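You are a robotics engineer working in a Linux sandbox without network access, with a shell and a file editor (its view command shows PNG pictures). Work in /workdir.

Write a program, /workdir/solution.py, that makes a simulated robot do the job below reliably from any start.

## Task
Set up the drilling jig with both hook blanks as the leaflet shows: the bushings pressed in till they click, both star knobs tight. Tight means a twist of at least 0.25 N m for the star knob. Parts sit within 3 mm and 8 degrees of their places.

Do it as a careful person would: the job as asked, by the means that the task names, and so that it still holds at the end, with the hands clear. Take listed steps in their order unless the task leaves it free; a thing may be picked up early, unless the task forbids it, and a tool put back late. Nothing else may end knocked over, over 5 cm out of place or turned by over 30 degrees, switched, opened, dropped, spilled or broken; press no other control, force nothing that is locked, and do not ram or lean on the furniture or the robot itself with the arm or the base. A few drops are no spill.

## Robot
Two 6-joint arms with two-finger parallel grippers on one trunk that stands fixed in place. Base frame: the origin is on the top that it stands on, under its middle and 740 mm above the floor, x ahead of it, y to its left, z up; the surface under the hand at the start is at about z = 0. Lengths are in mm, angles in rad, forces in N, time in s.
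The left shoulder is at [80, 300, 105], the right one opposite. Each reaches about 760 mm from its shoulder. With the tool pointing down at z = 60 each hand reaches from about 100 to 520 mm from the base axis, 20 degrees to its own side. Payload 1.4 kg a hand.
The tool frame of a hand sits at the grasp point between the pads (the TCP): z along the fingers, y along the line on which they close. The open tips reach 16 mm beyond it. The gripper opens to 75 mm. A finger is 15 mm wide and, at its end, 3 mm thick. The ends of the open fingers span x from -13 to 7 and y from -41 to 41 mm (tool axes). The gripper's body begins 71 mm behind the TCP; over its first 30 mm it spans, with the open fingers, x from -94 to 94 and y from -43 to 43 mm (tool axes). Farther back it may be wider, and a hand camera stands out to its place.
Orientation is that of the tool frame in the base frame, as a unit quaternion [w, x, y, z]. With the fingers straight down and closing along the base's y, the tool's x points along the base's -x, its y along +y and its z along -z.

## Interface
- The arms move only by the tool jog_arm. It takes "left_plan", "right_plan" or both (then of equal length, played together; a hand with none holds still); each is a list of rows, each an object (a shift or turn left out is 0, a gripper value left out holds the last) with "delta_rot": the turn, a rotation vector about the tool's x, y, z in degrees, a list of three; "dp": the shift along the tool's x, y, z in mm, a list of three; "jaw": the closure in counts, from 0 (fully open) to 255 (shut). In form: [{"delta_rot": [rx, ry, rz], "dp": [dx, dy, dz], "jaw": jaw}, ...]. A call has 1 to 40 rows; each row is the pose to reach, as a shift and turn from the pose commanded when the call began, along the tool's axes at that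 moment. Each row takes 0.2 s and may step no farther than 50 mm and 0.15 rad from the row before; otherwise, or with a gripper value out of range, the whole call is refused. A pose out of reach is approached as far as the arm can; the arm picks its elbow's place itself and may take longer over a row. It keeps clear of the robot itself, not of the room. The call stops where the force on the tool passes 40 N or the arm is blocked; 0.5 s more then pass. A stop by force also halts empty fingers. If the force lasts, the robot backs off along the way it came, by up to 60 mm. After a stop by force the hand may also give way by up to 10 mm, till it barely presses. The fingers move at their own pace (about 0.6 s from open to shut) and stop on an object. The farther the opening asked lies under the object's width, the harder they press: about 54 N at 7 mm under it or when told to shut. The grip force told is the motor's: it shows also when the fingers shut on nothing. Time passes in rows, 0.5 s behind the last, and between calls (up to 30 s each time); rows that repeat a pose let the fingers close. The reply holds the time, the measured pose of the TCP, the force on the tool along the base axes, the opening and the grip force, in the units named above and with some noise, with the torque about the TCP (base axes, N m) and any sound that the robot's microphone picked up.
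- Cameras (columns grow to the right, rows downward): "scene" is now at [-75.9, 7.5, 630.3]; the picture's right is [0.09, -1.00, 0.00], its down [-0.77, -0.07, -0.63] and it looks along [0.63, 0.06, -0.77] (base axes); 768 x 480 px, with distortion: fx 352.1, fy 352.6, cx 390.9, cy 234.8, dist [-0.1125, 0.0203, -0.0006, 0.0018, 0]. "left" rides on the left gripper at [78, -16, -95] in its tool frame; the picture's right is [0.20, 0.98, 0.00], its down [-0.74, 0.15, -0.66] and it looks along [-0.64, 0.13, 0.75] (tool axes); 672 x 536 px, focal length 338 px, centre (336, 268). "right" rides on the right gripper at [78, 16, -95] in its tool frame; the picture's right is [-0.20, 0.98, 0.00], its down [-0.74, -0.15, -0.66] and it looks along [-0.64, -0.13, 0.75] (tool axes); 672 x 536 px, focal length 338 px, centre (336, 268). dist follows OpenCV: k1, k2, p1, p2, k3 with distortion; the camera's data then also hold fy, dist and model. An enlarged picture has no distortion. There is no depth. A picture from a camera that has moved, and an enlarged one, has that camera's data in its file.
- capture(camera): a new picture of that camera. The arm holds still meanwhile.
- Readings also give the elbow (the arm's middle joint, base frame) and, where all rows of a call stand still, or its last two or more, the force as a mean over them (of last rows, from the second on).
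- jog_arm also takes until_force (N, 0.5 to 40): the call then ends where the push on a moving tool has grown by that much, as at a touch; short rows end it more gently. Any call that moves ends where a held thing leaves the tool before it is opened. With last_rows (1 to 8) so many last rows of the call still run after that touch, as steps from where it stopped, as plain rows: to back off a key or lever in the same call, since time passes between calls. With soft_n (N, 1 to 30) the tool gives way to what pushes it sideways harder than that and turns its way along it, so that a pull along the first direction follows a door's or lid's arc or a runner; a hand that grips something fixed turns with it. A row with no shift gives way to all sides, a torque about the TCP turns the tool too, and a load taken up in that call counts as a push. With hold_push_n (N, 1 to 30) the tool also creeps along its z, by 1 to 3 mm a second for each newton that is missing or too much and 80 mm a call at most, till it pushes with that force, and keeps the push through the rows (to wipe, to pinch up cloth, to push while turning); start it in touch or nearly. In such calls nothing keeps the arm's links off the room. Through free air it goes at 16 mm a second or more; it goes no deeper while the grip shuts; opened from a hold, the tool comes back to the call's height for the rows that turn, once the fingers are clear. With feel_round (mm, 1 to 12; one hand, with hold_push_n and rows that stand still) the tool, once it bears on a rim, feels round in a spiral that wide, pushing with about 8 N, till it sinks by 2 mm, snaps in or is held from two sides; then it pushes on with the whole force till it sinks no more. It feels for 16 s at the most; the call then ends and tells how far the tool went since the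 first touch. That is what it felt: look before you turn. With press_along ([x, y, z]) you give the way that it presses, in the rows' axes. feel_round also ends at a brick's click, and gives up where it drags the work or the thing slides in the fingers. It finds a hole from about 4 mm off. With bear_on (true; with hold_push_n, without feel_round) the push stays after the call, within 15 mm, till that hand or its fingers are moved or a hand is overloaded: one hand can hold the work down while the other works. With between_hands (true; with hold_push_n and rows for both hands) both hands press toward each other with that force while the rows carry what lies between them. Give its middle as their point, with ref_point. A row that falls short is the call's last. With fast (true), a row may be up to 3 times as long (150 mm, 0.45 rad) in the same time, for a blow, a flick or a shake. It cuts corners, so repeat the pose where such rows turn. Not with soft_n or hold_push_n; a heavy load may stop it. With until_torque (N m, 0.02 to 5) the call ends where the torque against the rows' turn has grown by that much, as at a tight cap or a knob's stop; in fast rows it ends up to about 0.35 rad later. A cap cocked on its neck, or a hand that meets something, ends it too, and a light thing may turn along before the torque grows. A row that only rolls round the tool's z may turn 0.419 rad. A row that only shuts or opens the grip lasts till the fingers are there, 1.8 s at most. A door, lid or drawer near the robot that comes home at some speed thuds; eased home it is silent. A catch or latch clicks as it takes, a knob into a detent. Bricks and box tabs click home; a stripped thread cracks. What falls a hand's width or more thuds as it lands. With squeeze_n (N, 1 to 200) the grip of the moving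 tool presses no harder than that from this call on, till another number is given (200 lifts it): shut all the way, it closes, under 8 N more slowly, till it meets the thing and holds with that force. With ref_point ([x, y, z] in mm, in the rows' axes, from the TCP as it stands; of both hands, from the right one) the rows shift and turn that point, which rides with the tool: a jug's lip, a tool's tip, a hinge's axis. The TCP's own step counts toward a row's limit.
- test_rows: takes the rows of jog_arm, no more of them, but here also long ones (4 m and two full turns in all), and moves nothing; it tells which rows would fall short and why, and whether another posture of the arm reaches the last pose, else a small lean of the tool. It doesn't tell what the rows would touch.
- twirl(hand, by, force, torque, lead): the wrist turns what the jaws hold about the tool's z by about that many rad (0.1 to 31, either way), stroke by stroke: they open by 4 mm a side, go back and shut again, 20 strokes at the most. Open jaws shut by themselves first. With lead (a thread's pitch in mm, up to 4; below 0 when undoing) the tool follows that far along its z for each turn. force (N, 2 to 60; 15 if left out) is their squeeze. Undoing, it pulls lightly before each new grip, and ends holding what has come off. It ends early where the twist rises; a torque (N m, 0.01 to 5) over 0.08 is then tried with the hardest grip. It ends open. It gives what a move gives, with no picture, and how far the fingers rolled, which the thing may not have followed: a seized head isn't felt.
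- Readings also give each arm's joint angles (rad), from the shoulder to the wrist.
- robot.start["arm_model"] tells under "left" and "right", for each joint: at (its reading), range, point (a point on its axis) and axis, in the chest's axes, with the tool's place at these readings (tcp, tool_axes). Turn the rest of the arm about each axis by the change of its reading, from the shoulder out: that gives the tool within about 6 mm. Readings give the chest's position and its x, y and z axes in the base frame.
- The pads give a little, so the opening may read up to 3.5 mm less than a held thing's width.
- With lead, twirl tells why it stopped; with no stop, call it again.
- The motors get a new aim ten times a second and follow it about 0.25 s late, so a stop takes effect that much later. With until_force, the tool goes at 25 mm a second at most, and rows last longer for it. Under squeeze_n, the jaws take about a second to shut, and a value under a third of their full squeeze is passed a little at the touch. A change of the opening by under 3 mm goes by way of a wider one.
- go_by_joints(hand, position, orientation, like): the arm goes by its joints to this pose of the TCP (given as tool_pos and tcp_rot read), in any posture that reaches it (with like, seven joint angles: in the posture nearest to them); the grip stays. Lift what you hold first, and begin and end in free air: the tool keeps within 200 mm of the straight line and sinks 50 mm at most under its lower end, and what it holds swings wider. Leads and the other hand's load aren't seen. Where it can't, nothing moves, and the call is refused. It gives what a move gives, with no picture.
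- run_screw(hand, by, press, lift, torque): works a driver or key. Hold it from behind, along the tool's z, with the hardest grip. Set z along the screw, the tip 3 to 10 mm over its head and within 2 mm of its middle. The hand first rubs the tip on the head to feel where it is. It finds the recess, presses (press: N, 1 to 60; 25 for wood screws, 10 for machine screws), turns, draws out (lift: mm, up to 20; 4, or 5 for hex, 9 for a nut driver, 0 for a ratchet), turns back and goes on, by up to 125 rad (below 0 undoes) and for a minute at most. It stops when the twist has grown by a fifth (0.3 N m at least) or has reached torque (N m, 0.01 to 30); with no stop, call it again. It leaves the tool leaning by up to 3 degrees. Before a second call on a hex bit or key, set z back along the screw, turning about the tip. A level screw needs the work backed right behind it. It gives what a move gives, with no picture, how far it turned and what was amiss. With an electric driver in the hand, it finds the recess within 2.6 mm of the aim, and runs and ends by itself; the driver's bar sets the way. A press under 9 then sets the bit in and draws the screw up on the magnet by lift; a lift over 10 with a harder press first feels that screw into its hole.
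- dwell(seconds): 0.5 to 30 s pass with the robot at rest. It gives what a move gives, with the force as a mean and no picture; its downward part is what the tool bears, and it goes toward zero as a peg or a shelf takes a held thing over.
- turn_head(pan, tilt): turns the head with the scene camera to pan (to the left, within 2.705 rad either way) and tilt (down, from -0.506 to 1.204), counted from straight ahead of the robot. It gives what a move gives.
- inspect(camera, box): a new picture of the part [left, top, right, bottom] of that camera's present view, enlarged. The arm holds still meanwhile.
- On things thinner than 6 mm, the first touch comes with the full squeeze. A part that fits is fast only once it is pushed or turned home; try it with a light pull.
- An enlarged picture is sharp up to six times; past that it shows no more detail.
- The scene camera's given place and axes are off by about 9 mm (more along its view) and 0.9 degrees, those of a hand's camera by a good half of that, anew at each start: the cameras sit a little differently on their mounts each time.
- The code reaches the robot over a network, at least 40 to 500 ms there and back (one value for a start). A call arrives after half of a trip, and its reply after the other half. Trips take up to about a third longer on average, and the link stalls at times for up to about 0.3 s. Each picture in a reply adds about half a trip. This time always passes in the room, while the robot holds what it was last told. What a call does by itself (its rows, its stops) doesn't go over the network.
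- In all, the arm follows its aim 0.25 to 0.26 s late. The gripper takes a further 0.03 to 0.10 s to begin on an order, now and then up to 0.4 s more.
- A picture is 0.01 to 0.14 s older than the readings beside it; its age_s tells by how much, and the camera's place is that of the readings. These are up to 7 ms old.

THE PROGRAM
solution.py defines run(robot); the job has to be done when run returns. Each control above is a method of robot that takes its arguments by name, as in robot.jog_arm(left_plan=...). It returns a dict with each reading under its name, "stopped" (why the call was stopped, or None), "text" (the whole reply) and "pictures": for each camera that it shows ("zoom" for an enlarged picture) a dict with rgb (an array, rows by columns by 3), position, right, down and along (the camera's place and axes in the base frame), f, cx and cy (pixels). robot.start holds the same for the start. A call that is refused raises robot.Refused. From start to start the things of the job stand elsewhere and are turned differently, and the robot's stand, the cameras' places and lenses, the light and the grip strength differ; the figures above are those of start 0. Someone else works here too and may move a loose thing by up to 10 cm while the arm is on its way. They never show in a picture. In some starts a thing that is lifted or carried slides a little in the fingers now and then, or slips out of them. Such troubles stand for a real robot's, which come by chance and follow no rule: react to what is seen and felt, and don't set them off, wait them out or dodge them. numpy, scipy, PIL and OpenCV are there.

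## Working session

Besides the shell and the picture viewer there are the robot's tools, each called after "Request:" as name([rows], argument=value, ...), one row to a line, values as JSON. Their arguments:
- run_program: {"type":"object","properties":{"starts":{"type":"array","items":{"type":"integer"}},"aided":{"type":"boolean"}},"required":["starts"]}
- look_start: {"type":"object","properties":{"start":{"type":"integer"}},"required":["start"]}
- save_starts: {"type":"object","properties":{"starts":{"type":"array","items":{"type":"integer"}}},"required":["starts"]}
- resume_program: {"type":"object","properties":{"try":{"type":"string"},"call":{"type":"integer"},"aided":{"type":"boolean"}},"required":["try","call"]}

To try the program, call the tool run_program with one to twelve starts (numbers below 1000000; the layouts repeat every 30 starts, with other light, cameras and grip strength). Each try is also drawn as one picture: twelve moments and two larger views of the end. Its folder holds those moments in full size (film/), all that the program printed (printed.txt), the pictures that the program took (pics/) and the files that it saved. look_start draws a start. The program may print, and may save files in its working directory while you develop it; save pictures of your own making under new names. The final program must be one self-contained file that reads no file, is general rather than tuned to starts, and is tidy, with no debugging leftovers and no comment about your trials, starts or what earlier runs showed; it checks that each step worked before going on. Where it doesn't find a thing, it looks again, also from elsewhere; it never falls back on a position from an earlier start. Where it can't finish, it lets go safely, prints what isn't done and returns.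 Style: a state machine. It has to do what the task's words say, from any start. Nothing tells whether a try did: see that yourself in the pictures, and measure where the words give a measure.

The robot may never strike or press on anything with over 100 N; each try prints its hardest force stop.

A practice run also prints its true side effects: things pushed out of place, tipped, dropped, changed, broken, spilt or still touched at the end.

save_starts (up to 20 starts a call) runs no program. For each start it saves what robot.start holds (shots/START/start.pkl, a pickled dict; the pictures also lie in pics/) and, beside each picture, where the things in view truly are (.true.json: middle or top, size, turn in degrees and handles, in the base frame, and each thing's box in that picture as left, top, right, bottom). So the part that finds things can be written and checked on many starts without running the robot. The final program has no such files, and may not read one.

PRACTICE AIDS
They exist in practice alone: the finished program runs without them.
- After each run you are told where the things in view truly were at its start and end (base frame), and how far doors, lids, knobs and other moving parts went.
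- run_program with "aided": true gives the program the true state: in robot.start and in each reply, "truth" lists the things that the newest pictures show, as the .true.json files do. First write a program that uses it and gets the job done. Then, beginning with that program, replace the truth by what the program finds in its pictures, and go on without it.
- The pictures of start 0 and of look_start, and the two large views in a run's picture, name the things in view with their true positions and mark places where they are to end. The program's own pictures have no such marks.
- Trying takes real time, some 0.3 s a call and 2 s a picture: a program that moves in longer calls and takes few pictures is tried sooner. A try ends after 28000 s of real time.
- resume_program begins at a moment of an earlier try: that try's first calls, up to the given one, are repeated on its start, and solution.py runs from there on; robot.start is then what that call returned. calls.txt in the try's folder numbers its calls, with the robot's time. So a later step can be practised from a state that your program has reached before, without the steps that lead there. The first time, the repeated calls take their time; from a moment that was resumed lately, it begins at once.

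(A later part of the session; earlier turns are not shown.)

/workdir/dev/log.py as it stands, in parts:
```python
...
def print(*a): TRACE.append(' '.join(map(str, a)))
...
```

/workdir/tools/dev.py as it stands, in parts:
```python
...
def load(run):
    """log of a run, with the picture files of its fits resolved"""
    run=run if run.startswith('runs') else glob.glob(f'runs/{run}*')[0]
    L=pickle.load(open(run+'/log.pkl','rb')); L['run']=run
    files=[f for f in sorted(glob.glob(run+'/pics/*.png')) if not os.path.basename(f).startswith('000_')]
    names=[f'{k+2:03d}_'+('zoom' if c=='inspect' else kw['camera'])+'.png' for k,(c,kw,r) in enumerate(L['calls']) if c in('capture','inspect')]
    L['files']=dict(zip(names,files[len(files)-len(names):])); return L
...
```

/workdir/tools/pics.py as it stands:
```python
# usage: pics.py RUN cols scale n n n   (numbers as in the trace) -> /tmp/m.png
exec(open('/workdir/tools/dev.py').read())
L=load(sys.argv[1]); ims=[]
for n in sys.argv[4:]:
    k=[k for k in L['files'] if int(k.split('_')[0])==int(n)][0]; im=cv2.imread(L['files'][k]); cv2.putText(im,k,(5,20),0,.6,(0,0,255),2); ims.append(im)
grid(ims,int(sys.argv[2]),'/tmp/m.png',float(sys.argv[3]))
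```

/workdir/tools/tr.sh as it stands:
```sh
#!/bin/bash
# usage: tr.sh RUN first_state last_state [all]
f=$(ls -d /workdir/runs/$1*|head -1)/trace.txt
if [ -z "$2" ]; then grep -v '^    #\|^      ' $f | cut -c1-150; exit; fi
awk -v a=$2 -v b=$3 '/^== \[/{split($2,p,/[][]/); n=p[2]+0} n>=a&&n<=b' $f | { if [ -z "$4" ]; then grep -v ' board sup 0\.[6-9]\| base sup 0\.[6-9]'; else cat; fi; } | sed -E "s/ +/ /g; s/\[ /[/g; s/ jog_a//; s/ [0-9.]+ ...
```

Request:
run_program(starts=[5,7,10,13,14,45,30,34,39,72,46,33])

```text
start 5: the program ran to its end; ended at 806 s after 416 calls; force stops 0; side effects: none; picture: runs/027_start5/film.png
truly, at the start (base frame, mm): red nest plate middle [358.0, 148.0, 23.0], turned 0.0 degrees; guide bar middle [358.0, -232.0, 24.0], turned 0.0 degrees; hook blank middle [208.0, 246.0, 17.0], turned -155.0 degrees; hook blank middle [393.0, 237.0, 21.0], turned -96.0 degrees; drill bushing middle [262.0, -84.0, 20.0], turned -53.0 degrees; star knob middle [253.0, -304.0, 24.0], turned -144.0 degrees; drill bushing middle [516.0, -339.0, 9.0], turned -13.0 degrees; star knob middle [450.0, -293.0, 24.0], turned 175.0 degrees; jig base middle [373.0, -52.0, 41.0], turned -90.0 degrees; jig build board middle [358.0, -52.0, 11.0], turned -90.0 degrees; drilling jig leaflet middle [612.0, 8.0, 133.0], turned -87.0 degrees
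truly, at the end (base frame, mm): red nest plate middle [375.0, -52.0, 33.0], turned -91.0 degrees; guide bar middle [368.0, -52.0, 53.0], turned 89.0 degrees; hook blank middle [376.0, -9.0, 38.0], turned -90.0 degrees; hook blank middle [375.0, -95.0, 38.0], turned -91.0 degrees; drill bushing middle [367.0, -95.0, 58.0], turned 18.0 degrees; star knob middle [366.0, -150.0, 70.0], turned -40.0 degrees; drill bushing middle [368.0, -9.0, 58.0], turned 49.0 degrees; star knob middle [369.0, 46.0, 70.0], turned -127.0 degrees
The jig is set up.

start 7: the program ran to its end; ended at 901 s after 419 calls; force stops 0; side effects: none; picture: runs/027_start7/film.png
truly, at the start (base frame, mm): red nest plate middle [308.0, 98.0, 23.0], turned 0.0 degrees; guide bar middle [308.0, -282.0, 24.0], turned 0.0 degrees; hook blank middle [350.0, 266.0, 10.0], turned 145.0 degrees; hook blank middle [441.0, 199.0, 21.0], turned -103.0 degrees; star knob middle [187.0, -189.0, 24.0], turned 127.0 degrees; drill bushing middle [430.0, -36.0, 20.0], turned -166.0 degrees; star knob middle [280.0, -378.0, 24.0], turned 156.0 degrees; drilling jig leaflet middle [569.0, -140.0, 133.0], turned -92.0 degrees; jig base middle [323.0, -102.0, 41.0], turned -90.0 degrees; jig build board middle [308.0, -102.0, 11.0], turned -90.0 degrees
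truly, at the end (base frame, mm): red nest plate middle [326.0, -102.0, 33.0], turned -91.0 degrees; guide bar middle [318.0, -102.0, 53.0], turned 89.0 degrees; hook blank middle [326.0, -60.0, 38.0], turned -91.0 degrees; hook blank middle [325.0, -146.0, 38.0], turned -91.0 degrees; drill bushing middle [318.0, -59.0, 58.0], turned 92.0 degrees; star knob middle [319.0, -3.0, 70.0], turned 139.0 degrees; drill bushing middle [317.0, -145.0, 58.0], turned 166.0 degrees; star knob middle [317.0, -199.0, 70.0], turned -158.0 degrees
The jig is set up.

start 10: the program ran to its end; ended at 884 s after 406 calls; force stops 0; side effects: none; picture: runs/027_start10/film.png
truly, at the start (base frame, mm): red nest plate middle [358.0, 148.0, 23.0], turned 0.0 degrees; guide bar middle [358.0, -232.0, 24.0], turned 0.0 degrees; hook blank middle [249.0, 73.0, 21.0], turned 32.0 degrees; hook blank middle [276.0, -11.0, 21.0], turned -93.0 degrees; drill bushing middle [211.0, -163.0, 9.0], turned -176.0 degrees; star knob middle [233.0, -340.0, 24.0], turned 45.0 degrees; drill bushing middle [269.0, -83.0, 20.0], turned 97.0 degrees; jig base middle [373.0, -52.0, 41.0], turned -90.0 degrees; jig build board middle [358.0, -52.0, 11.0], turned -90.0 degrees; drilling jig leaflet middle [614.0, -73.0, 133.0], turned -88.0 degrees
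truly, at the end (base frame, mm): red nest plate middle [376.0, -51.0, 33.0], turned -90.0 degrees; guide bar middle [368.0, -51.0, 53.0], turned 89.0 degrees; hook blank middle [376.0, -8.0, 38.0], turned -90.0 degrees; hook blank middle [375.0, -95.0, 38.0], turned -91.0 degrees; drill bushing middle [368.0, -8.0, 58.0], turned 93.0 degrees; star knob middle [369.0, 47.0, 70.0], turned 144.0 degrees; drill bushing middle [367.0, -94.0, 58.0], turned 86.0 degrees; star knob middle [367.0, -149.0, 70.0], turned -113.0 degrees
The jig is set up.

start 13: the program ran to its end; ended at 945 s after 520 calls; force stops 0; side effects: none; picture: runs/027_start13/film.png
truly, at the start (base frame, mm): red nest plate middle [308.0, 198.0, 23.0], turned 0.0 degrees; guide bar middle [308.0, -182.0, 24.0], turned 0.0 degrees; hook blank middle [154.0, 240.0, 10.0], turned -104.0 degrees; hook blank middle [414.0, 354.0, 16.0], turned -34.0 degrees; drill bushing middle [469.0, -329.0, 9.0], turned -45.0 degrees; star knob middle [188.0, -329.0, 24.0], turned 137.0 degrees; drill bushing middle [429.0, 41.0, 20.0], turned 100.0 degrees; star knob middle [212.0, -48.0, 24.0], turned -55.0 degrees; drilling jig leaflet middle [568.0, -67.0, 133.0], turned -94.0 degrees; jig base middle [323.0, -2.0, 41.0], turned -90.0 degrees; jig build board middle [308.0, -2.0, 11.0], turned -90.0 degrees
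truly, at the end (base frame, mm): red nest plate middle [326.0, 0.0, 33.0], turned -90.0 degrees; guide bar middle [319.0, -1.0, 53.0], turned 89.0 degrees; hook blank middle [325.0, -43.0, 38.0], turned -91.0 degrees; hook blank middle [326.0, 43.0, 38.0], turned -90.0 degrees; drill bushing middle [319.0, 42.0, 58.0], turned -151.0 degrees; star knob middle [317.0, -99.0, 70.0], turned -79.0 degrees; drill bushing middle [318.0, -44.0, 58.0], turned 82.0 degrees; star knob middle [319.0, 97.0, 70.0], turned -127.0 degrees
The left blank is not in its place yet. / The jig is set up.

start 14: the program ran to its end; ended at 717 s after 335 calls; force stops 0; side effects: none; picture: runs/027_start14/film.png
truly, at the start (base frame, mm): red nest plate middle [258.0, 98.0, 23.0], turned 0.0 degrees; guide bar middle [258.0, -282.0, 24.0], turned 0.0 degrees; hook blank middle [134.0, -41.0, 21.0], turned 92.0 degrees; hook blank middle [229.0, 231.0, 21.0], turned -172.0 degrees; drill bushing middle [279.0, -434.0, 20.0], turned -104.0 degrees; drill bushing middle [369.0, -124.0, 20.0], turned 80.0 degrees; star knob middle [248.0, -385.0, 24.0], turned 179.0 degrees; jig base middle [273.0, -102.0, 41.0], turned -90.0 degrees; jig build board middle [258.0, -102.0, 11.0], turned -90.0 degrees
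truly, at the end (base frame, mm): red nest plate middle [275.0, -102.0, 33.0], turned -90.0 degrees; guide bar middle [267.0, -103.0, 53.0], turned 90.0 degrees; hook blank middle [274.0, -145.0, 39.0], turned -90.0 degrees; hook blank middle [274.0, -59.0, 38.0], turned -90.0 degrees; drill bushing middle [267.0, -60.0, 58.0], turned -26.0 degrees; star knob middle [120.0, -367.0, 21.0], turned 59.0 degrees; drill bushing middle [267.0, -146.0, 58.0], turned 53.0 degrees; star knob middle [267.0, -4.0, 71.0], turned -113.0 degrees
examine: no hand can get over the star knob / examine: no hand can get over the star knob / examine: no hand can get over the star knob / examine: no hand can get over the star knob / examine: no hand can get over the star knob / examine: no hand can get over the star knob / examine: no hand can get over the star knob / examine: no hand can get over the star knob / examine: no hand can get over the star knob / examine: no hand can get over the star knob / examine: no hand can get over the star knob / examine: no hand can get over the star knob / examine: no hand can get over the star knob / Not done: the left knob is not tight; the right knob is not in place.

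start 45: the program ran to its end; ended at 809 s after 430 calls; force stops 0; side effects: none; picture: runs/027_start45/film.png
truly, at the start (base frame, mm): red nest plate middle [308.0, 198.0, 23.0], turned 0.0 degrees; guide bar middle [308.0, -182.0, 24.0], turned 0.0 degrees; hook blank middle [479.0, 259.0, 10.0], turned -19.0 degrees; hook blank middle [279.0, 280.0, 21.0], turned -141.0 degrees; drill bushing middle [435.0, -82.0, 20.0], turned 103.0 degrees; star knob middle [207.0, -46.0, 24.0], turned 120.0 degrees; drill bushing middle [449.0, -262.0, 9.0], turned 117.0 degrees; jig base middle [323.0, -2.0, 41.0], turned -90.0 degrees; jig build board middle [308.0, -2.0, 11.0], turned -90.0 degrees; drilling jig leaflet middle [580.0, -14.0, 133.0], turned -90.0 degrees
truly, at the end (base frame, mm): red nest plate middle [327.0, -1.0, 33.0], turned -91.0 degrees; guide bar middle [318.0, -1.0, 53.0], turned 89.0 degrees; hook blank middle [326.0, -44.0, 38.0], turned -91.0 degrees; hook blank middle [327.0, 42.0, 38.0], turned -91.0 degrees; drill bushing middle [318.0, -44.0, 58.0], turned 137.0 degrees; star knob middle [320.0, 97.0, 70.0], turned 71.0 degrees; drill bushing middle [319.0, 42.0, 58.0], turned 158.0 degrees; star knob middle [317.0, -99.0, 70.0], turned 86.0 degrees
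The jig is set up.

start 30: the program ran to its end; ended at 941 s after 484 calls; force stops 0; side effects: none; picture: runs/027_start30/film.png
truly, at the start (base frame, mm): red nest plate middle [308.0, 248.0, 23.0], turned 0.0 degrees; guide bar middle [308.0, -132.0, 24.0], turned 0.0 degrees; hook blank middle [148.0, 134.0, 16.0], turned -14.0 degrees; hook blank middle [379.0, 426.0, 10.0], turned -16.0 degrees; drill bushing middle [318.0, -278.0, 20.0], turned 8.0 degrees; star knob middle [158.0, -303.0, 13.0], turned 145.0 degrees; drill bushing middle [415.0, 9.0, 20.0], turned -135.0 degrees; star knob middle [426.0, -50.0, 24.0], turned -115.0 degrees; jig base middle [323.0, 48.0, 41.0], turned -90.0 degrees; jig build board middle [308.0, 48.0, 11.0], turned -90.0 degrees; drilling jig leaflet middle [577.0, 6.0, 133.0], turned -88.0 degrees
truly, at the end (base frame, mm): red nest plate middle [326.0, 49.0, 33.0], turned -91.0 degrees; guide bar middle [318.0, 48.0, 53.0], turned 89.0 degrees; hook blank middle [325.0, 6.0, 38.0], turned -91.0 degrees; hook blank middle [327.0, 92.0, 38.0], turned -91.0 degrees; drill bushing middle [319.0, 91.0, 58.0], turned -163.0 degrees; star knob middle [317.0, -50.0, 70.0], turned -92.0 degrees; drill bushing middle [317.0, 5.0, 58.0], turned -138.0 degrees; star knob middle [319.0, 146.0, 70.0], turned -109.0 degrees
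approach: the drill bushing is not where it was seen / approach: the drill bushing is not where it was seen / The jig is set up.

start 34: the program ran to its end; ended at 893 s after 434 calls; force stops 0; side effects: none; picture: runs/027_start34/film.png
truly, at the start (base frame, mm): red nest plate middle [358.0, 248.0, 23.0], turned 0.0 degrees; guide bar middle [358.0, -132.0, 24.0], turned 0.0 degrees; hook blank middle [292.0, 412.0, 16.0], turned 25.0 degrees; hook blank middle [412.0, 364.0, 21.0], turned -68.0 degrees; drill bushing middle [287.0, -279.0, 20.0], turned 34.0 degrees; star knob middle [439.0, -188.0, 24.0], turned -145.0 degrees; drill bushing middle [303.0, -322.0, 9.0], turned -136.0 degrees; star knob middle [344.0, -248.0, 24.0], turned -8.0 degrees; jig base middle [373.0, 48.0, 41.0], turned -90.0 degrees; jig build board middle [358.0, 48.0, 11.0], turned -90.0 degrees; drilling jig leaflet middle [630.0, -41.0, 133.0], turned -91.0 degrees
truly, at the end (base frame, mm): red nest plate middle [376.0, 50.0, 33.0], turned -91.0 degrees; guide bar middle [368.0, 50.0, 53.0], turned 89.0 degrees; hook blank middle [376.0, 93.0, 38.0], turned -91.0 degrees; hook blank middle [375.0, 7.0, 38.0], turned -91.0 degrees; drill bushing middle [369.0, 93.0, 58.0], turned 5.0 degrees; star knob middle [369.0, 147.0, 70.0], turned -110.0 degrees; drill bushing middle [368.0, 7.0, 58.0], turned -89.0 degrees; star knob middle [367.0, -49.0, 70.0], turned -25.0 degrees
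The jig is set up.

start 39: the program ran to its end; ended at 972 s after 465 calls; force stops 0; side effects: none; picture: runs/027_start39/film.png
truly, at the start (base frame, mm): red nest plate middle [358.0, 198.0, 23.0], turned 0.0 degrees; guide bar middle [358.0, -182.0, 24.0], turned 0.0 degrees; hook blank middle [196.0, 52.0, 15.0], turned 16.0 degrees; hook blank middle [389.0, 319.0, 21.0], turned -86.0 degrees; drill bushing middle [513.0, 0.0, 12.0], turned -141.0 degrees; star knob middle [450.0, -388.0, 13.0], turned -42.0 degrees; drill bushing middle [237.0, -139.0, 20.0], turned 0.0 degrees; star knob middle [226.0, -377.0, 20.0], turned 178.0 degrees; jig base middle [373.0, -2.0, 41.0], turned -90.0 degrees; jig build board middle [358.0, -2.0, 11.0], turned -90.0 degrees; drilling jig leaflet middle [620.0, -9.0, 133.0], turned -91.0 degrees
truly, at the end (base frame, mm): red nest plate middle [376.0, -1.0, 33.0], turned -90.0 degrees; guide bar middle [368.0, -1.0, 53.0], turned 89.0 degrees; hook blank middle [375.0, -43.0, 38.0], turned -90.0 degrees; hook blank middle [376.0, 43.0, 38.0], turned -90.0 degrees; drill bushing middle [368.0, 42.0, 58.0], turned -163.0 degrees; star knob middle [367.0, -99.0, 70.0], turned -36.0 degrees; drill bushing middle [367.0, -44.0, 58.0], turned 0.0 degrees; star knob middle [369.0, 97.0, 70.0], turned 56.0 degrees
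The jig is set up.

start 72: the program ran to its end; ended at 731 s after 392 calls; force stops 0; side effects: none; picture: runs/027_start72/film.png
truly, at the start (base frame, mm): red nest plate middle [358.0, 348.0, 23.0], turned 0.0 degrees; guide bar middle [358.0, -32.0, 24.0], turned 0.0 degrees; hook blank middle [239.0, 260.0, 21.0], turned -33.0 degrees; hook blank middle [395.0, 484.0, 21.0], turned -62.0 degrees; drill bushing middle [203.0, -155.0, 9.0], turned -171.0 degrees; star knob middle [260.0, 68.0, 24.0], turned -131.0 degrees; drill bushing middle [316.0, -148.0, 20.0], turned -144.0 degrees; star knob middle [337.0, -246.0, 13.0], turned -158.0 degrees; jig base middle [373.0, 148.0, 41.0], turned -90.0 degrees; jig build board middle [358.0, 148.0, 11.0], turned -90.0 degrees; drilling jig leaflet middle [615.0, 162.0, 133.0], turned -91.0 degrees
truly, at the end (base frame, mm): red nest plate middle [376.0, 148.0, 33.0], turned -90.0 degrees; guide bar middle [368.0, 147.0, 53.0], turned -91.0 degrees; hook blank middle [376.0, 105.0, 38.0], turned -90.0 degrees; hook blank middle [376.0, 191.0, 38.0], turned -90.0 degrees; drill bushing middle [368.0, 104.0, 58.0], turned 22.0 degrees; star knob middle [369.0, 246.0, 70.0], turned 162.0 degrees; drill bushing middle [369.0, 190.0, 58.0], turned 107.0 degrees; star knob middle [367.0, 50.0, 70.0], turned -150.0 degrees
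The jig is set up.

start 46: the program ran to its end; ended at 925 s after 473 calls; force stops 0; side effects: none; picture: runs/027_start46/film.png
truly, at the start (base frame, mm): red nest plate middle [358.0, 148.0, 23.0], turned 0.0 degrees; guide bar middle [358.0, -232.0, 24.0], turned 0.0 degrees; hook blank middle [511.0, 285.0, 20.0], turned 100.0 degrees; hook blank middle [378.0, 335.0, 10.0], turned 43.0 degrees; drill bushing middle [290.0, -306.0, 20.0], turned -131.0 degrees; star knob middle [505.0, -411.0, 13.0], turned -166.0 degrees; drill bushing middle [519.0, -102.0, 9.0], turned 54.0 degrees; star knob middle [242.0, -176.0, 24.0], turned 65.0 degrees; jig base middle [373.0, -52.0, 41.0], turned -90.0 degrees; jig build board middle [358.0, -52.0, 11.0], turned -90.0 degrees; drilling jig leaflet middle [625.0, -68.0, 133.0], turned -89.0 degrees
truly, at the end (base frame, mm): red nest plate middle [376.0, -51.0, 33.0], turned -91.0 degrees; guide bar middle [368.0, -51.0, 53.0], turned 89.0 degrees; hook blank middle [375.0, -95.0, 38.0], turned -90.0 degrees; hook blank middle [376.0, -9.0, 38.0], turned -90.0 degrees; drill bushing middle [368.0, -8.0, 58.0], turned 107.0 degrees; star knob middle [367.0, -150.0, 70.0], turned -162.0 degrees; drill bushing middle [367.0, -94.0, 58.0], turned 143.0 degrees; star knob middle [369.0, 46.0, 70.0], turned 82.0 degrees
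The jig is set up.

start 33: the program ran to its end; ended at 849 s after 421 calls; force stops 0; side effects: none; picture: runs/027_start33/film.png
truly, at the start (base frame, mm): red nest plate middle [308.0, 198.0, 23.0], turned 0.0 degrees; guide bar middle [308.0, -182.0, 24.0], turned 0.0 degrees; hook blank middle [156.0, 192.0, 15.0], turned -87.0 degrees; hook blank middle [337.0, 305.0, 21.0], turned -77.0 degrees; drill bushing middle [143.0, -244.0, 9.0], turned -121.0 degrees; star knob middle [247.0, -253.0, 24.0], turned 150.0 degrees; drill bushing middle [424.0, 46.0, 20.0], turned -10.0 degrees; star knob middle [328.0, -335.0, 24.0], turned -132.0 degrees; drilling jig leaflet middle [572.0, -119.0, 133.0], turned -89.0 degrees; jig base middle [323.0, -2.0, 41.0], turned -90.0 degrees; jig build board middle [308.0, -2.0, 11.0], turned -90.0 degrees
truly, at the end (base frame, mm): red nest plate middle [326.0, -2.0, 33.0], turned -90.0 degrees; guide bar middle [318.0, -1.0, 53.0], turned 89.0 degrees; hook blank middle [325.0, -45.0, 38.0], turned -91.0 degrees; hook blank middle [326.0, 41.0, 38.0], turned -90.0 degrees; drill bushing middle [319.0, 42.0, 58.0], turned 57.0 degrees; star knob middle [319.0, 97.0, 70.0], turned 35.0 degrees; drill bushing middle [317.0, -44.0, 58.0], turned -41.0 degrees; star knob middle [317.0, -99.0, 70.0], turned -24.0 degrees
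The jig is set up.
```

```bash
cd /workdir; cp -r src /tmp/src_027; tools/tr.sh 027_start14 | tail -52 | head -24; grep 'star knob' runs/027_start14/trace.txt | grep find | cut -c1-200 | head -8; python - <<'E'
import json
for cam in ('scene','left','right'):
    for o in json.load(open(f'/workdir/shots/14/pics/000_{cam}.true.json'))['things']:
        if 'knob' in o['name']: print(cam,o)
E
```

```text
== [68] call 305 t575 RECOVER right knob 
== [69] call 305 t575 SURVEY right knob 
== [70] call 308 t575 CHOOSE right knob 
== [71] call 308 t575 EXAMINE right knob 
examine: no hand can get over the star knob
== [72] call 308 t575 RECOVER right knob 
== [73] call 308 t575 SURVEY right knob 
== [74] call 311 t575 CHOOSE right knob 
== [75] call 311 t575 EXAMINE right knob 
examine: no hand can get over the star knob
== [76] call 311 t575 RECOVER right knob 
== [77] call 311 t575 SURVEY right knob 
== [78] call 314 t575 CHOOSE right knob 
== [79] call 314 t575 EXAMINE right knob 
examine: no hand can get over the star knob
== [80] call 314 t575 RECOVER right knob 
== [81] call 314 t575 SURVEY right knob 
== [82] call 317 t575 CHOOSE right knob 
== [83] call 317 t575 EXAMINE right knob 
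examine: no hand can get over the star knob
== [84] call 317 t575 RECOVER right knob 
== [85] call 317 t575 SURVEY right knob 
== [86] call 320 t575 CHOOSE right knob 
== [87] call 320 t575 EXAMINE right knob 
      find12 018_zoom.png star knob black 1.3s
      find13 019_zoom.png star knob black 2.6s | 0.47 [  -9.7 -282.5   23.6] t0 y29
      find14 020_zoom.png star knob black 1.6s | 0.88 [  -9.7 -283.2   23.5] t0 y35
      find27 198_right.png star knob black 1.9s | 0.93 [  -9.7 -283.    23.5] t0 y35
      find28 199_zoom.png star knob black 2.7s | 0.72 [  -9.9 -283.2   23.5] t0 y34
      find29 280_right.png star knob black 1.4s | 0.31 [-140.9 -262.2   21.8] t73 y-127
      find30 281_zoom.png star knob black 1.5s | 0.20 [-145.  -265.7   19.6] t27 y46
      find31 283_right.png star knob black 2.5s | 0.57 [-132.1 -260.9   33.2] t125 y22 | 0.33 [-149.6 -246.7   18. ] t162 y134
scene {'name': 'star knob', 'centre': [248.0, -385.0, 24.0], 'size': [39.0, 39.0, 25.0], 'yaw': 179.0, 'tilt': 0, 'foot_top_z': [11.0, 36.0], 'box': [544, 173, 565, 193]}
left {'name': 'star knob', 'centre': [248.0, -385.0, 24.0], 'size': [39.0, 39.0, 25.0], 'yaw': 179.0, 'tilt': 0, 'foot_top_z': [11.0, 36.0]}
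right {'name': 'star knob', 'centre': [248.0, -385.0, 24.0], 'size': [39.0, 39.0, 25.0], 'yaw': 179.0, 'tilt': 0, 'foot_top_z': [11.0, 36.0], 'box': [529, 173, 602, 233]}
```

View /workdir/runs/027_start14/film.png

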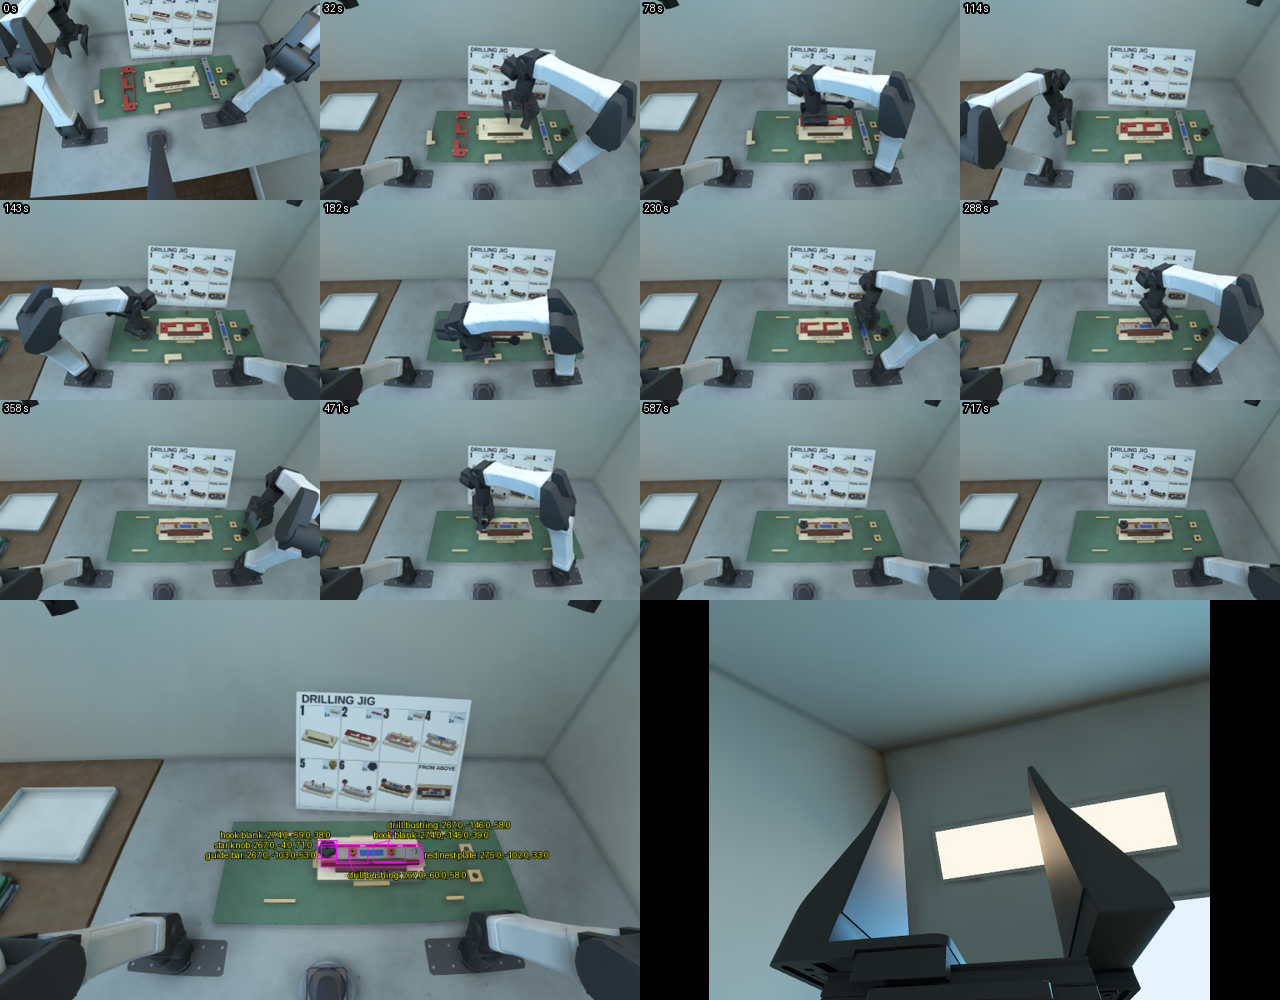

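```bash
cd /workdir; ls runs | grep 'start14\|start44'; ls runs/027_start14; grep 'star knob' runs/027_start14/trace.txt | grep find | cut -c1-200 | sed -n 8,14p; tools/tr.sh 027_start14 50 56 | cut -c1-160; grep 'star knob' runs/020_start14/trace.txt | grep find | cut -c1-200 | sed -n 5,12p; python tools/pics.py 027_start14 2 0.9 280 281 283 284
```

```text
012_start14
016_start14
018_start14
020_start14
027_start14
x019_start14
calls.txt
film
film.png
log.pkl
pics
printed.txt
solution.py
trace.txt
      find31 283_right.png star knob black 2.5s | 0.57 [-132.1 -260.9   33.2] t125 y22 | 0.33 [-149.6 -246.7   18. ] t162 y134
      find32 284_zoom.png star knob black 2.6s | 0.58 [-133.  -263.2   30.9] t102 y53
      find33 289_right.png star knob black 1.7s | 0.36 [-137.7 -263.9   21.1] t99 y65
      find34 290_zoom.png star knob black 2.2s | 0.46 [-137.8 -264.3   21.1] t98 y67
      find35 298_zoom.png star knob black 1.5s
      find36 299_zoom.png star knob black 1.6s
      find37 300_zoom.png star knob black 0.0s
== [50] call 220 t400 RUN_DOWN left knob 
 #221 t404.7 r n13 tool [9.65 98.61 127.53] F [2.3, 2.2, 0.8] Tz -0.02 w 54.4 0.0 
 #223 t407.0 r n5 tool [10.4 98.58 95.03] F [0.5, -0.7, 1.2] Tz -0.05 w 54.4 0.1 
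 #224 t408.6 r n1 tool [10.71 98.7 94.51] F [0.9, 1.2, 4.2] Tz -0.03 w 37.2 54.1 
 #225 t413.7 r n22 {until_torque: 0.4} tool [8.96 98.58 93.94] F [2.7, 3.7, 6.4] Tz 0.07 w 37.2 53.7 
 #226 t415.8 r n7 {until_torque: 0.4} tool [9.21 100.05 93.77] F [2.0, 1.1, 3.8] Tz 0.06 w 37.2 54.3 
 #227 t416.9 r n1 tool [9.22 99.27 93.3 ] F [0.0, 0.3, 0.8] Tz 0.03 w 54.2 0.1 
 #228 t419.8 r n11 {fast: True} tool [10.25 98.99 90.46] F [1.9, 4.4, 0.6] Tz 0.0 w 54.2 0.0 
 #229 t421.3 r n4 {fast: True} tool [10.86 99.25 90.89] F [0.6, 0.8, -1.0] Tz -0.07 w 54.2 0.0 
 #230 t422.9 r n1 tool [9.97 99.53 90.58] F [-0.5, -1.3, -0.4] Tz 0.03 w 37.8 54.3 
 #231 t428.1 r n22 {until_torque: 0.4} tool [10.58 98.37 90.39] F [2.2, 3.2, 2.6] Tz 0.08 w 37.8 54.1 
 #232 t430.2 r n7 {until_torque: 0.4} tool [10.67 98.94 90.13] F [3.4, 3.6, 3.3] Tz 0.09 w 37.8 54.0 
 #233 t431.3 r n1 tool [10.27 98.54 90.16] F [0.5, 0.6, 0.8] Tz 0.02 w 53.8 0.1 
 #234 t434.4 r n11 {fast: True} tool [9.05 98.29 90.92] F [-2.3, -2.5, -1.2] Tz -0.04 w 53.8 0.0 
 #235 t435.9 r n4 {fast: True} tool [9.93 97.75 90.84] F [1.7, 3.0, 1.4] Tz -0.05 w 53.8 0.1 
 #236 t437.5 r n1 tool [10.24 98.27 90.3 ] F [-0.7, -0.6, -0.1] Tz 0.01 w 37.4 53.7 
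 #237 t442.6 r n22 {until_torque: 0.4} tool [10.48 99.31 90.1 ] F [3.3, 4.2, 2.6] Tz 0.1 w 37.4 53.5 
 #238 t444.7 r n7 {until_torque: 0.4} tool [9.91 99.2 89.92] F [2.6, 1.5, 1.3] Tz 0.09 w 37.4 54.3 
 #239 t445.9 r n1 tool [9.63 99. 90.03] F [0.0, 0.3, 1.0] Tz 0.0 w 54.4 0.0 
 #240 t448.8 r n11 {fast: True} tool [10.52 98.71 89.31] F [1.9, 3.7, 0.2] Tz -0.04 w 54.4 0.0 
 #241 t450.3 r n4 {fast: True} tool [11.42 98.56 89.81] F [2.0, 3.2, 0.6] Tz -0.03 w 54.4 0.1 
 #242 t451.9 r n1 tool [11.22 98.56 89.5 ] F [1.2, 1.6, -0.3] Tz -0.07 w 37.4 53.3 
 #243 t457.0 r n22 {until_torque: 0.4} tool [9.09 99.42 89.04] F [2.7, 0.9, 1.6] Tz 0.04 w 37.4 53.9 
 #244 t459.1 r n7 {until_torque: 0.4} tool [9.26 99.97 88.68] F [2.8, 2.6, 1.5] Tz 0.07 w 37.4 53.8 
 #245 t460.4 r n1 tool [9.38 99.96 88.48] F [2.2, 1.5, 1.4] Tz 0.03 w 54.4 0.0 
 #246 t463.4 r n11 {fast: True} tool [8.82 97.72 88.86] F [-1.4, -2.1, -0.6] Tz -0.07 w 54.4 0.1 
 #247 t464.9 r n4 {fast: True} tool [9.72 98.06 90.21] F [2.3, 2.6, 1.1] Tz -0.04 w 54.4 0.0 
 #248 t466.0 r n1 tool [9.64 98.86 89.7 ] F [-0.3, 0.0, 0.6] Tz -0.03 w 37.4 53.9 
 #249 t471.1 r n22 {until_torque: 0.4} tool [11.07 98.92 89.6 ] F [2.5, 1.4, 2.3] Tz 0.08 w 37.4 53.9 
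 #250 t473.4 r n7 {until_torque: 0.4} tool [10.74 98.6 89.39] F [3.2, 3.5, 2.7] Tz 0.02 w 37.4 53.8 
 #251 t474.5 r n1 tool [10.55 98.89 89.08] F [1.4, 1.6, -0.1] Tz 0.03 w 54.4 0.1 
 #252 t477.6 r n11 {fast: True} tool [10. 98.03 89.07] F [-1.8, -3.8, -1.2] Tz -0.02 w 54.4 0.0 
 #253 t479.1 r n4 {fast: True} tool [9.79 97.55 88.57] F [0.9, 3.5, 1.1] Tz -0.04 w 54.4 0.1 
 #254 t480.7 r n1 tool [10.31 98.36 88.45] F [-0.7, -1.4, 0.7] Tz 0.01 w 37.4 53.5 
 #255 t485.8 r n22 {until_torque: 0.4} tool [9.88 99.48 88.03] F [2.9, 2.0, 1.9] Tz 0.04 w 37.4 54.0 
 #256 t487.9 r n7 {until_torque: 0.4} tool [9.96 99.24 87.63] F [0.9, 1.8, 1.8] Tz 0.05 w 37.4 53.5 
 #257 t489.0 r n1 tool [9.97 99.55 88.13] F [0.3, -0.4, -0.1] Tz 0.0 w 54.4 0.1 
 #258 t491.9 r n11 {fast: True} tool [9.65 98.48 87.05] F [1.9, 3.0, 0.2] Tz -0.02 w 54.4 0.0 
 #259 t493.4 r n4 {fast: True} tool [10.81 97.66 87.75] F [1.7, 1.9, 0.1] Tz -0.05 w 54.4 0.0 
 #260 t495.1 r n1 tool [10.54 98.56 87.32] F [-0.7, 0.6, 0.3] Tz 0.01 w 37.4 54.0 
 #261 t500.2 r n22 {until_torque: 0.4} tool [10.29 98.71 87.05] F [4.5, 5.3, 3.7] Tz 0.05 w 37.4 53.3 
 #262 t502.3 r n7 {until_torque: 0.4} tool [9.97 99.46 86.63] F [2.8, 3.7, 4.0] Tz 0.01 w 37.4 53.5 
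 #263 t503.6 r n1 tool [9.98 98.87 86.15] F [-0.4, -0.1, -1.2] Tz 0.0 w 54.4 0.2 
 #264 t506.5 r n11 {fast: True} tool [8.76 98.38 87.12] F [2.8, 3.6, 1.1] Tz -0.03 w 54.4 0.1 
 #265 t508.0 r n4 {fast: True} tool [9.73 98.45 87.15] F [0.8, 2.9, -0.4] Tz -0.04 w 54.4 0.1 
 #266 t509.6 r n1 tool [9.75 99.45 87.32] F [-1.7, -3.3, -0.5] Tz 0.03 w 37.4 53.8 
 #267 t514.7 r n22 {until_torque: 0.4} tool [11.56 98.3 87.34] F [3.5, 4.1, 2.3] Tz 0.08 w 37.4 53.9 
 #268 t516.8 r n7 {until_torque: 0.4} tool [11.23 97.68 86.45] F [2.1, 3.0, 1.1] Tz 0.06 w 37.4 54.6 
 #269 t518.0 r n1 tool [11.24 97.49 86.45] F [1.3, 2.0, 1.4] Tz -0.04 w 54.4 0.1 
 #270 t520.9 r n11 {fast: True} tool [8.75 97.39 86.54] F [1.9, 3.5, 0.9] Tz -0.01 w 54.4 0.1 
 #271 t522.4 r n4 {fast: True} tool [9.05 98.35 87.03] F [2.6, 3.5, 1.0] Tz -0.02 w 54.4 0.0 
 #272 t524.0 r n1 tool [8.86 98.76 86.52] F [-1.6, -3.4, -0.2] Tz 0.02 w 37.6 54.2 
 #273 t527.5 r n14 {until_torque: 0.4} tool [10.51 99.85 86.41] F [-0.3, -2.9, -0.6] Tz 0.04 w 37.6 53.9 
 #274 t528.6 r n1 tool [10.7 99.66 86.43] F [-0.6, -0.9, -0.6] Tz -0.01 w 54.6 0.0 
 #275 t529.9 r n3 tool [11.03 100.49 122.2 ] F [-1.5, -3.1, -1.6] Tz 0.01 w 54.6 0.1 
 fit483 278 star knob 0 sup 0.22 n152 [-0.62 -1.16 2.88] [-0. 0.01 1.93]
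 fit484 278 star knob 0 sup 0.57 n160 [0.53 0.23 -0.21] [-0.16 0.15 6.17]
 fit485 278 star knob 0 sup 0.57 n157 [0.53 0.24 -0.22] [-0.17 0.15 -17.82]
 knob left knob 32.2 False counted 71.39 seen [10.66 99. 71.19]
== [51] call 277 t530 CHOOSE left knob 
== [52] call 277 t530 SEARCH right knob 
 #278 t534.7 r n14 tool [-48.02 -305.82 190.83] F [-0.4, 0.2, 0.9] Tz 0.04 w 54.6 0.0 
 find29 280 star knob black 1.4s | 0.31 [-140.9 -262.2 21.8] t73 y-127
 find30 281 star knob black 1.5s | 0.20 [-145. -265.7 19.6] t27 y46
 #281 t543.4 r n20 tool [-42.31 -307.56 188.32] F [0.6, 0.8, -0.6] Tz 0.0 w 54.6 0.0 
 find31 283 star knob black 2.5s | 0.57 [-132.1 -260.9 33.2] t125 y22 | 0.33 [-149.6 -246.7 18. ] t162 y134
 find32 284 star knob black 2.6s | 0.58 [-133. -263.2 30.9] t102 y53
== [53] call 283 t543 CHOOSE right knob 
== [54] call 283 t543 APPROACH right knob right lean -26 skew 0 pinch (0, 0, 5) 1 GROUND
 #284 test right hand would fall short: row 1 (row 1: the arm would mee ... .0 mm and 0.087 rad; no clear posture reaches the last pose from here)
 #285 test every row is in reach ... every row is in reach
 #286 test every row is in reach ... every row is in reach
 #287 t561.0 r n17 tool [-104.17 -291.62 104.96] F [0.1, -0.3, 0.5] Tz -0.02 w 52.5 0.1 
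 find33 289 star knob black 1.7s | 0.36 [-137.7 -263.9 21.1] t99 y65
 find34 290 star knob black 2.2s | 0.46 [-137.8 -264.3 21.1] t98 y67
 misfit [253.1 -11.7]
 #290 test right hand would fall short: row 1 (row 1: the arm would mee ... .0 mm and 0.681 rad; no clear posture reaches the last pose from here)
 #291 test right hand would fall short: row 1 (row 1: the arm would mee ... with the tool turned by [0.017, 0.262, 0.035] rad about the base axes)
 #292 test right hand would fall short: row 1 (row 1: the arm would mee ... th the tool turned by [0.506, -0.122, -0.105] rad about the base axes)
== [55] call 292 t561 EXAMINE right knob 
examine: no hand can get over the star knob
== [56] call 292 t561 RECOVER right knob 
 #293 t567.9 r n1 tool [-102.48 -292.09 103.95] F [-1.0, 0.5, -0.2] Tz -0.04 w 64.7 0.1 
 #294 t569.4 r n4 tool [-102.79 -292.39 128.12] F [0.6, 0.0, -1.0] Tz -0.01 w 64.7 0.1 
      find34 079_zoom.png star knob 2.4s | 0.46 [  -9.9 -281.8   23.6] t0 y26
      find35 080_zoom.png star knob 1.6s | 0.88 [  -9.8 -283.1   23.6] t0 y35
      find49 092_zoom.png star knob 1.3s
      find50 093_zoom.png star knob 2.6s | 0.42 [ -10.  -282.5   23.5] t0 y36
      find51 094_zoom.png star knob 1.6s | 0.88 [  -9.8 -283.1   23.6] t0 y35
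      find65 106_zoom.png star knob 1.3s
      find66 107_zoom.png star knob 2.4s | 0.46 [  -9.8 -282.5   23.4] t0 y37
      find67 108_zoom.png star knob 1.6s | 0.90 [  -9.7 -283.2   23.4] t0 y36
```

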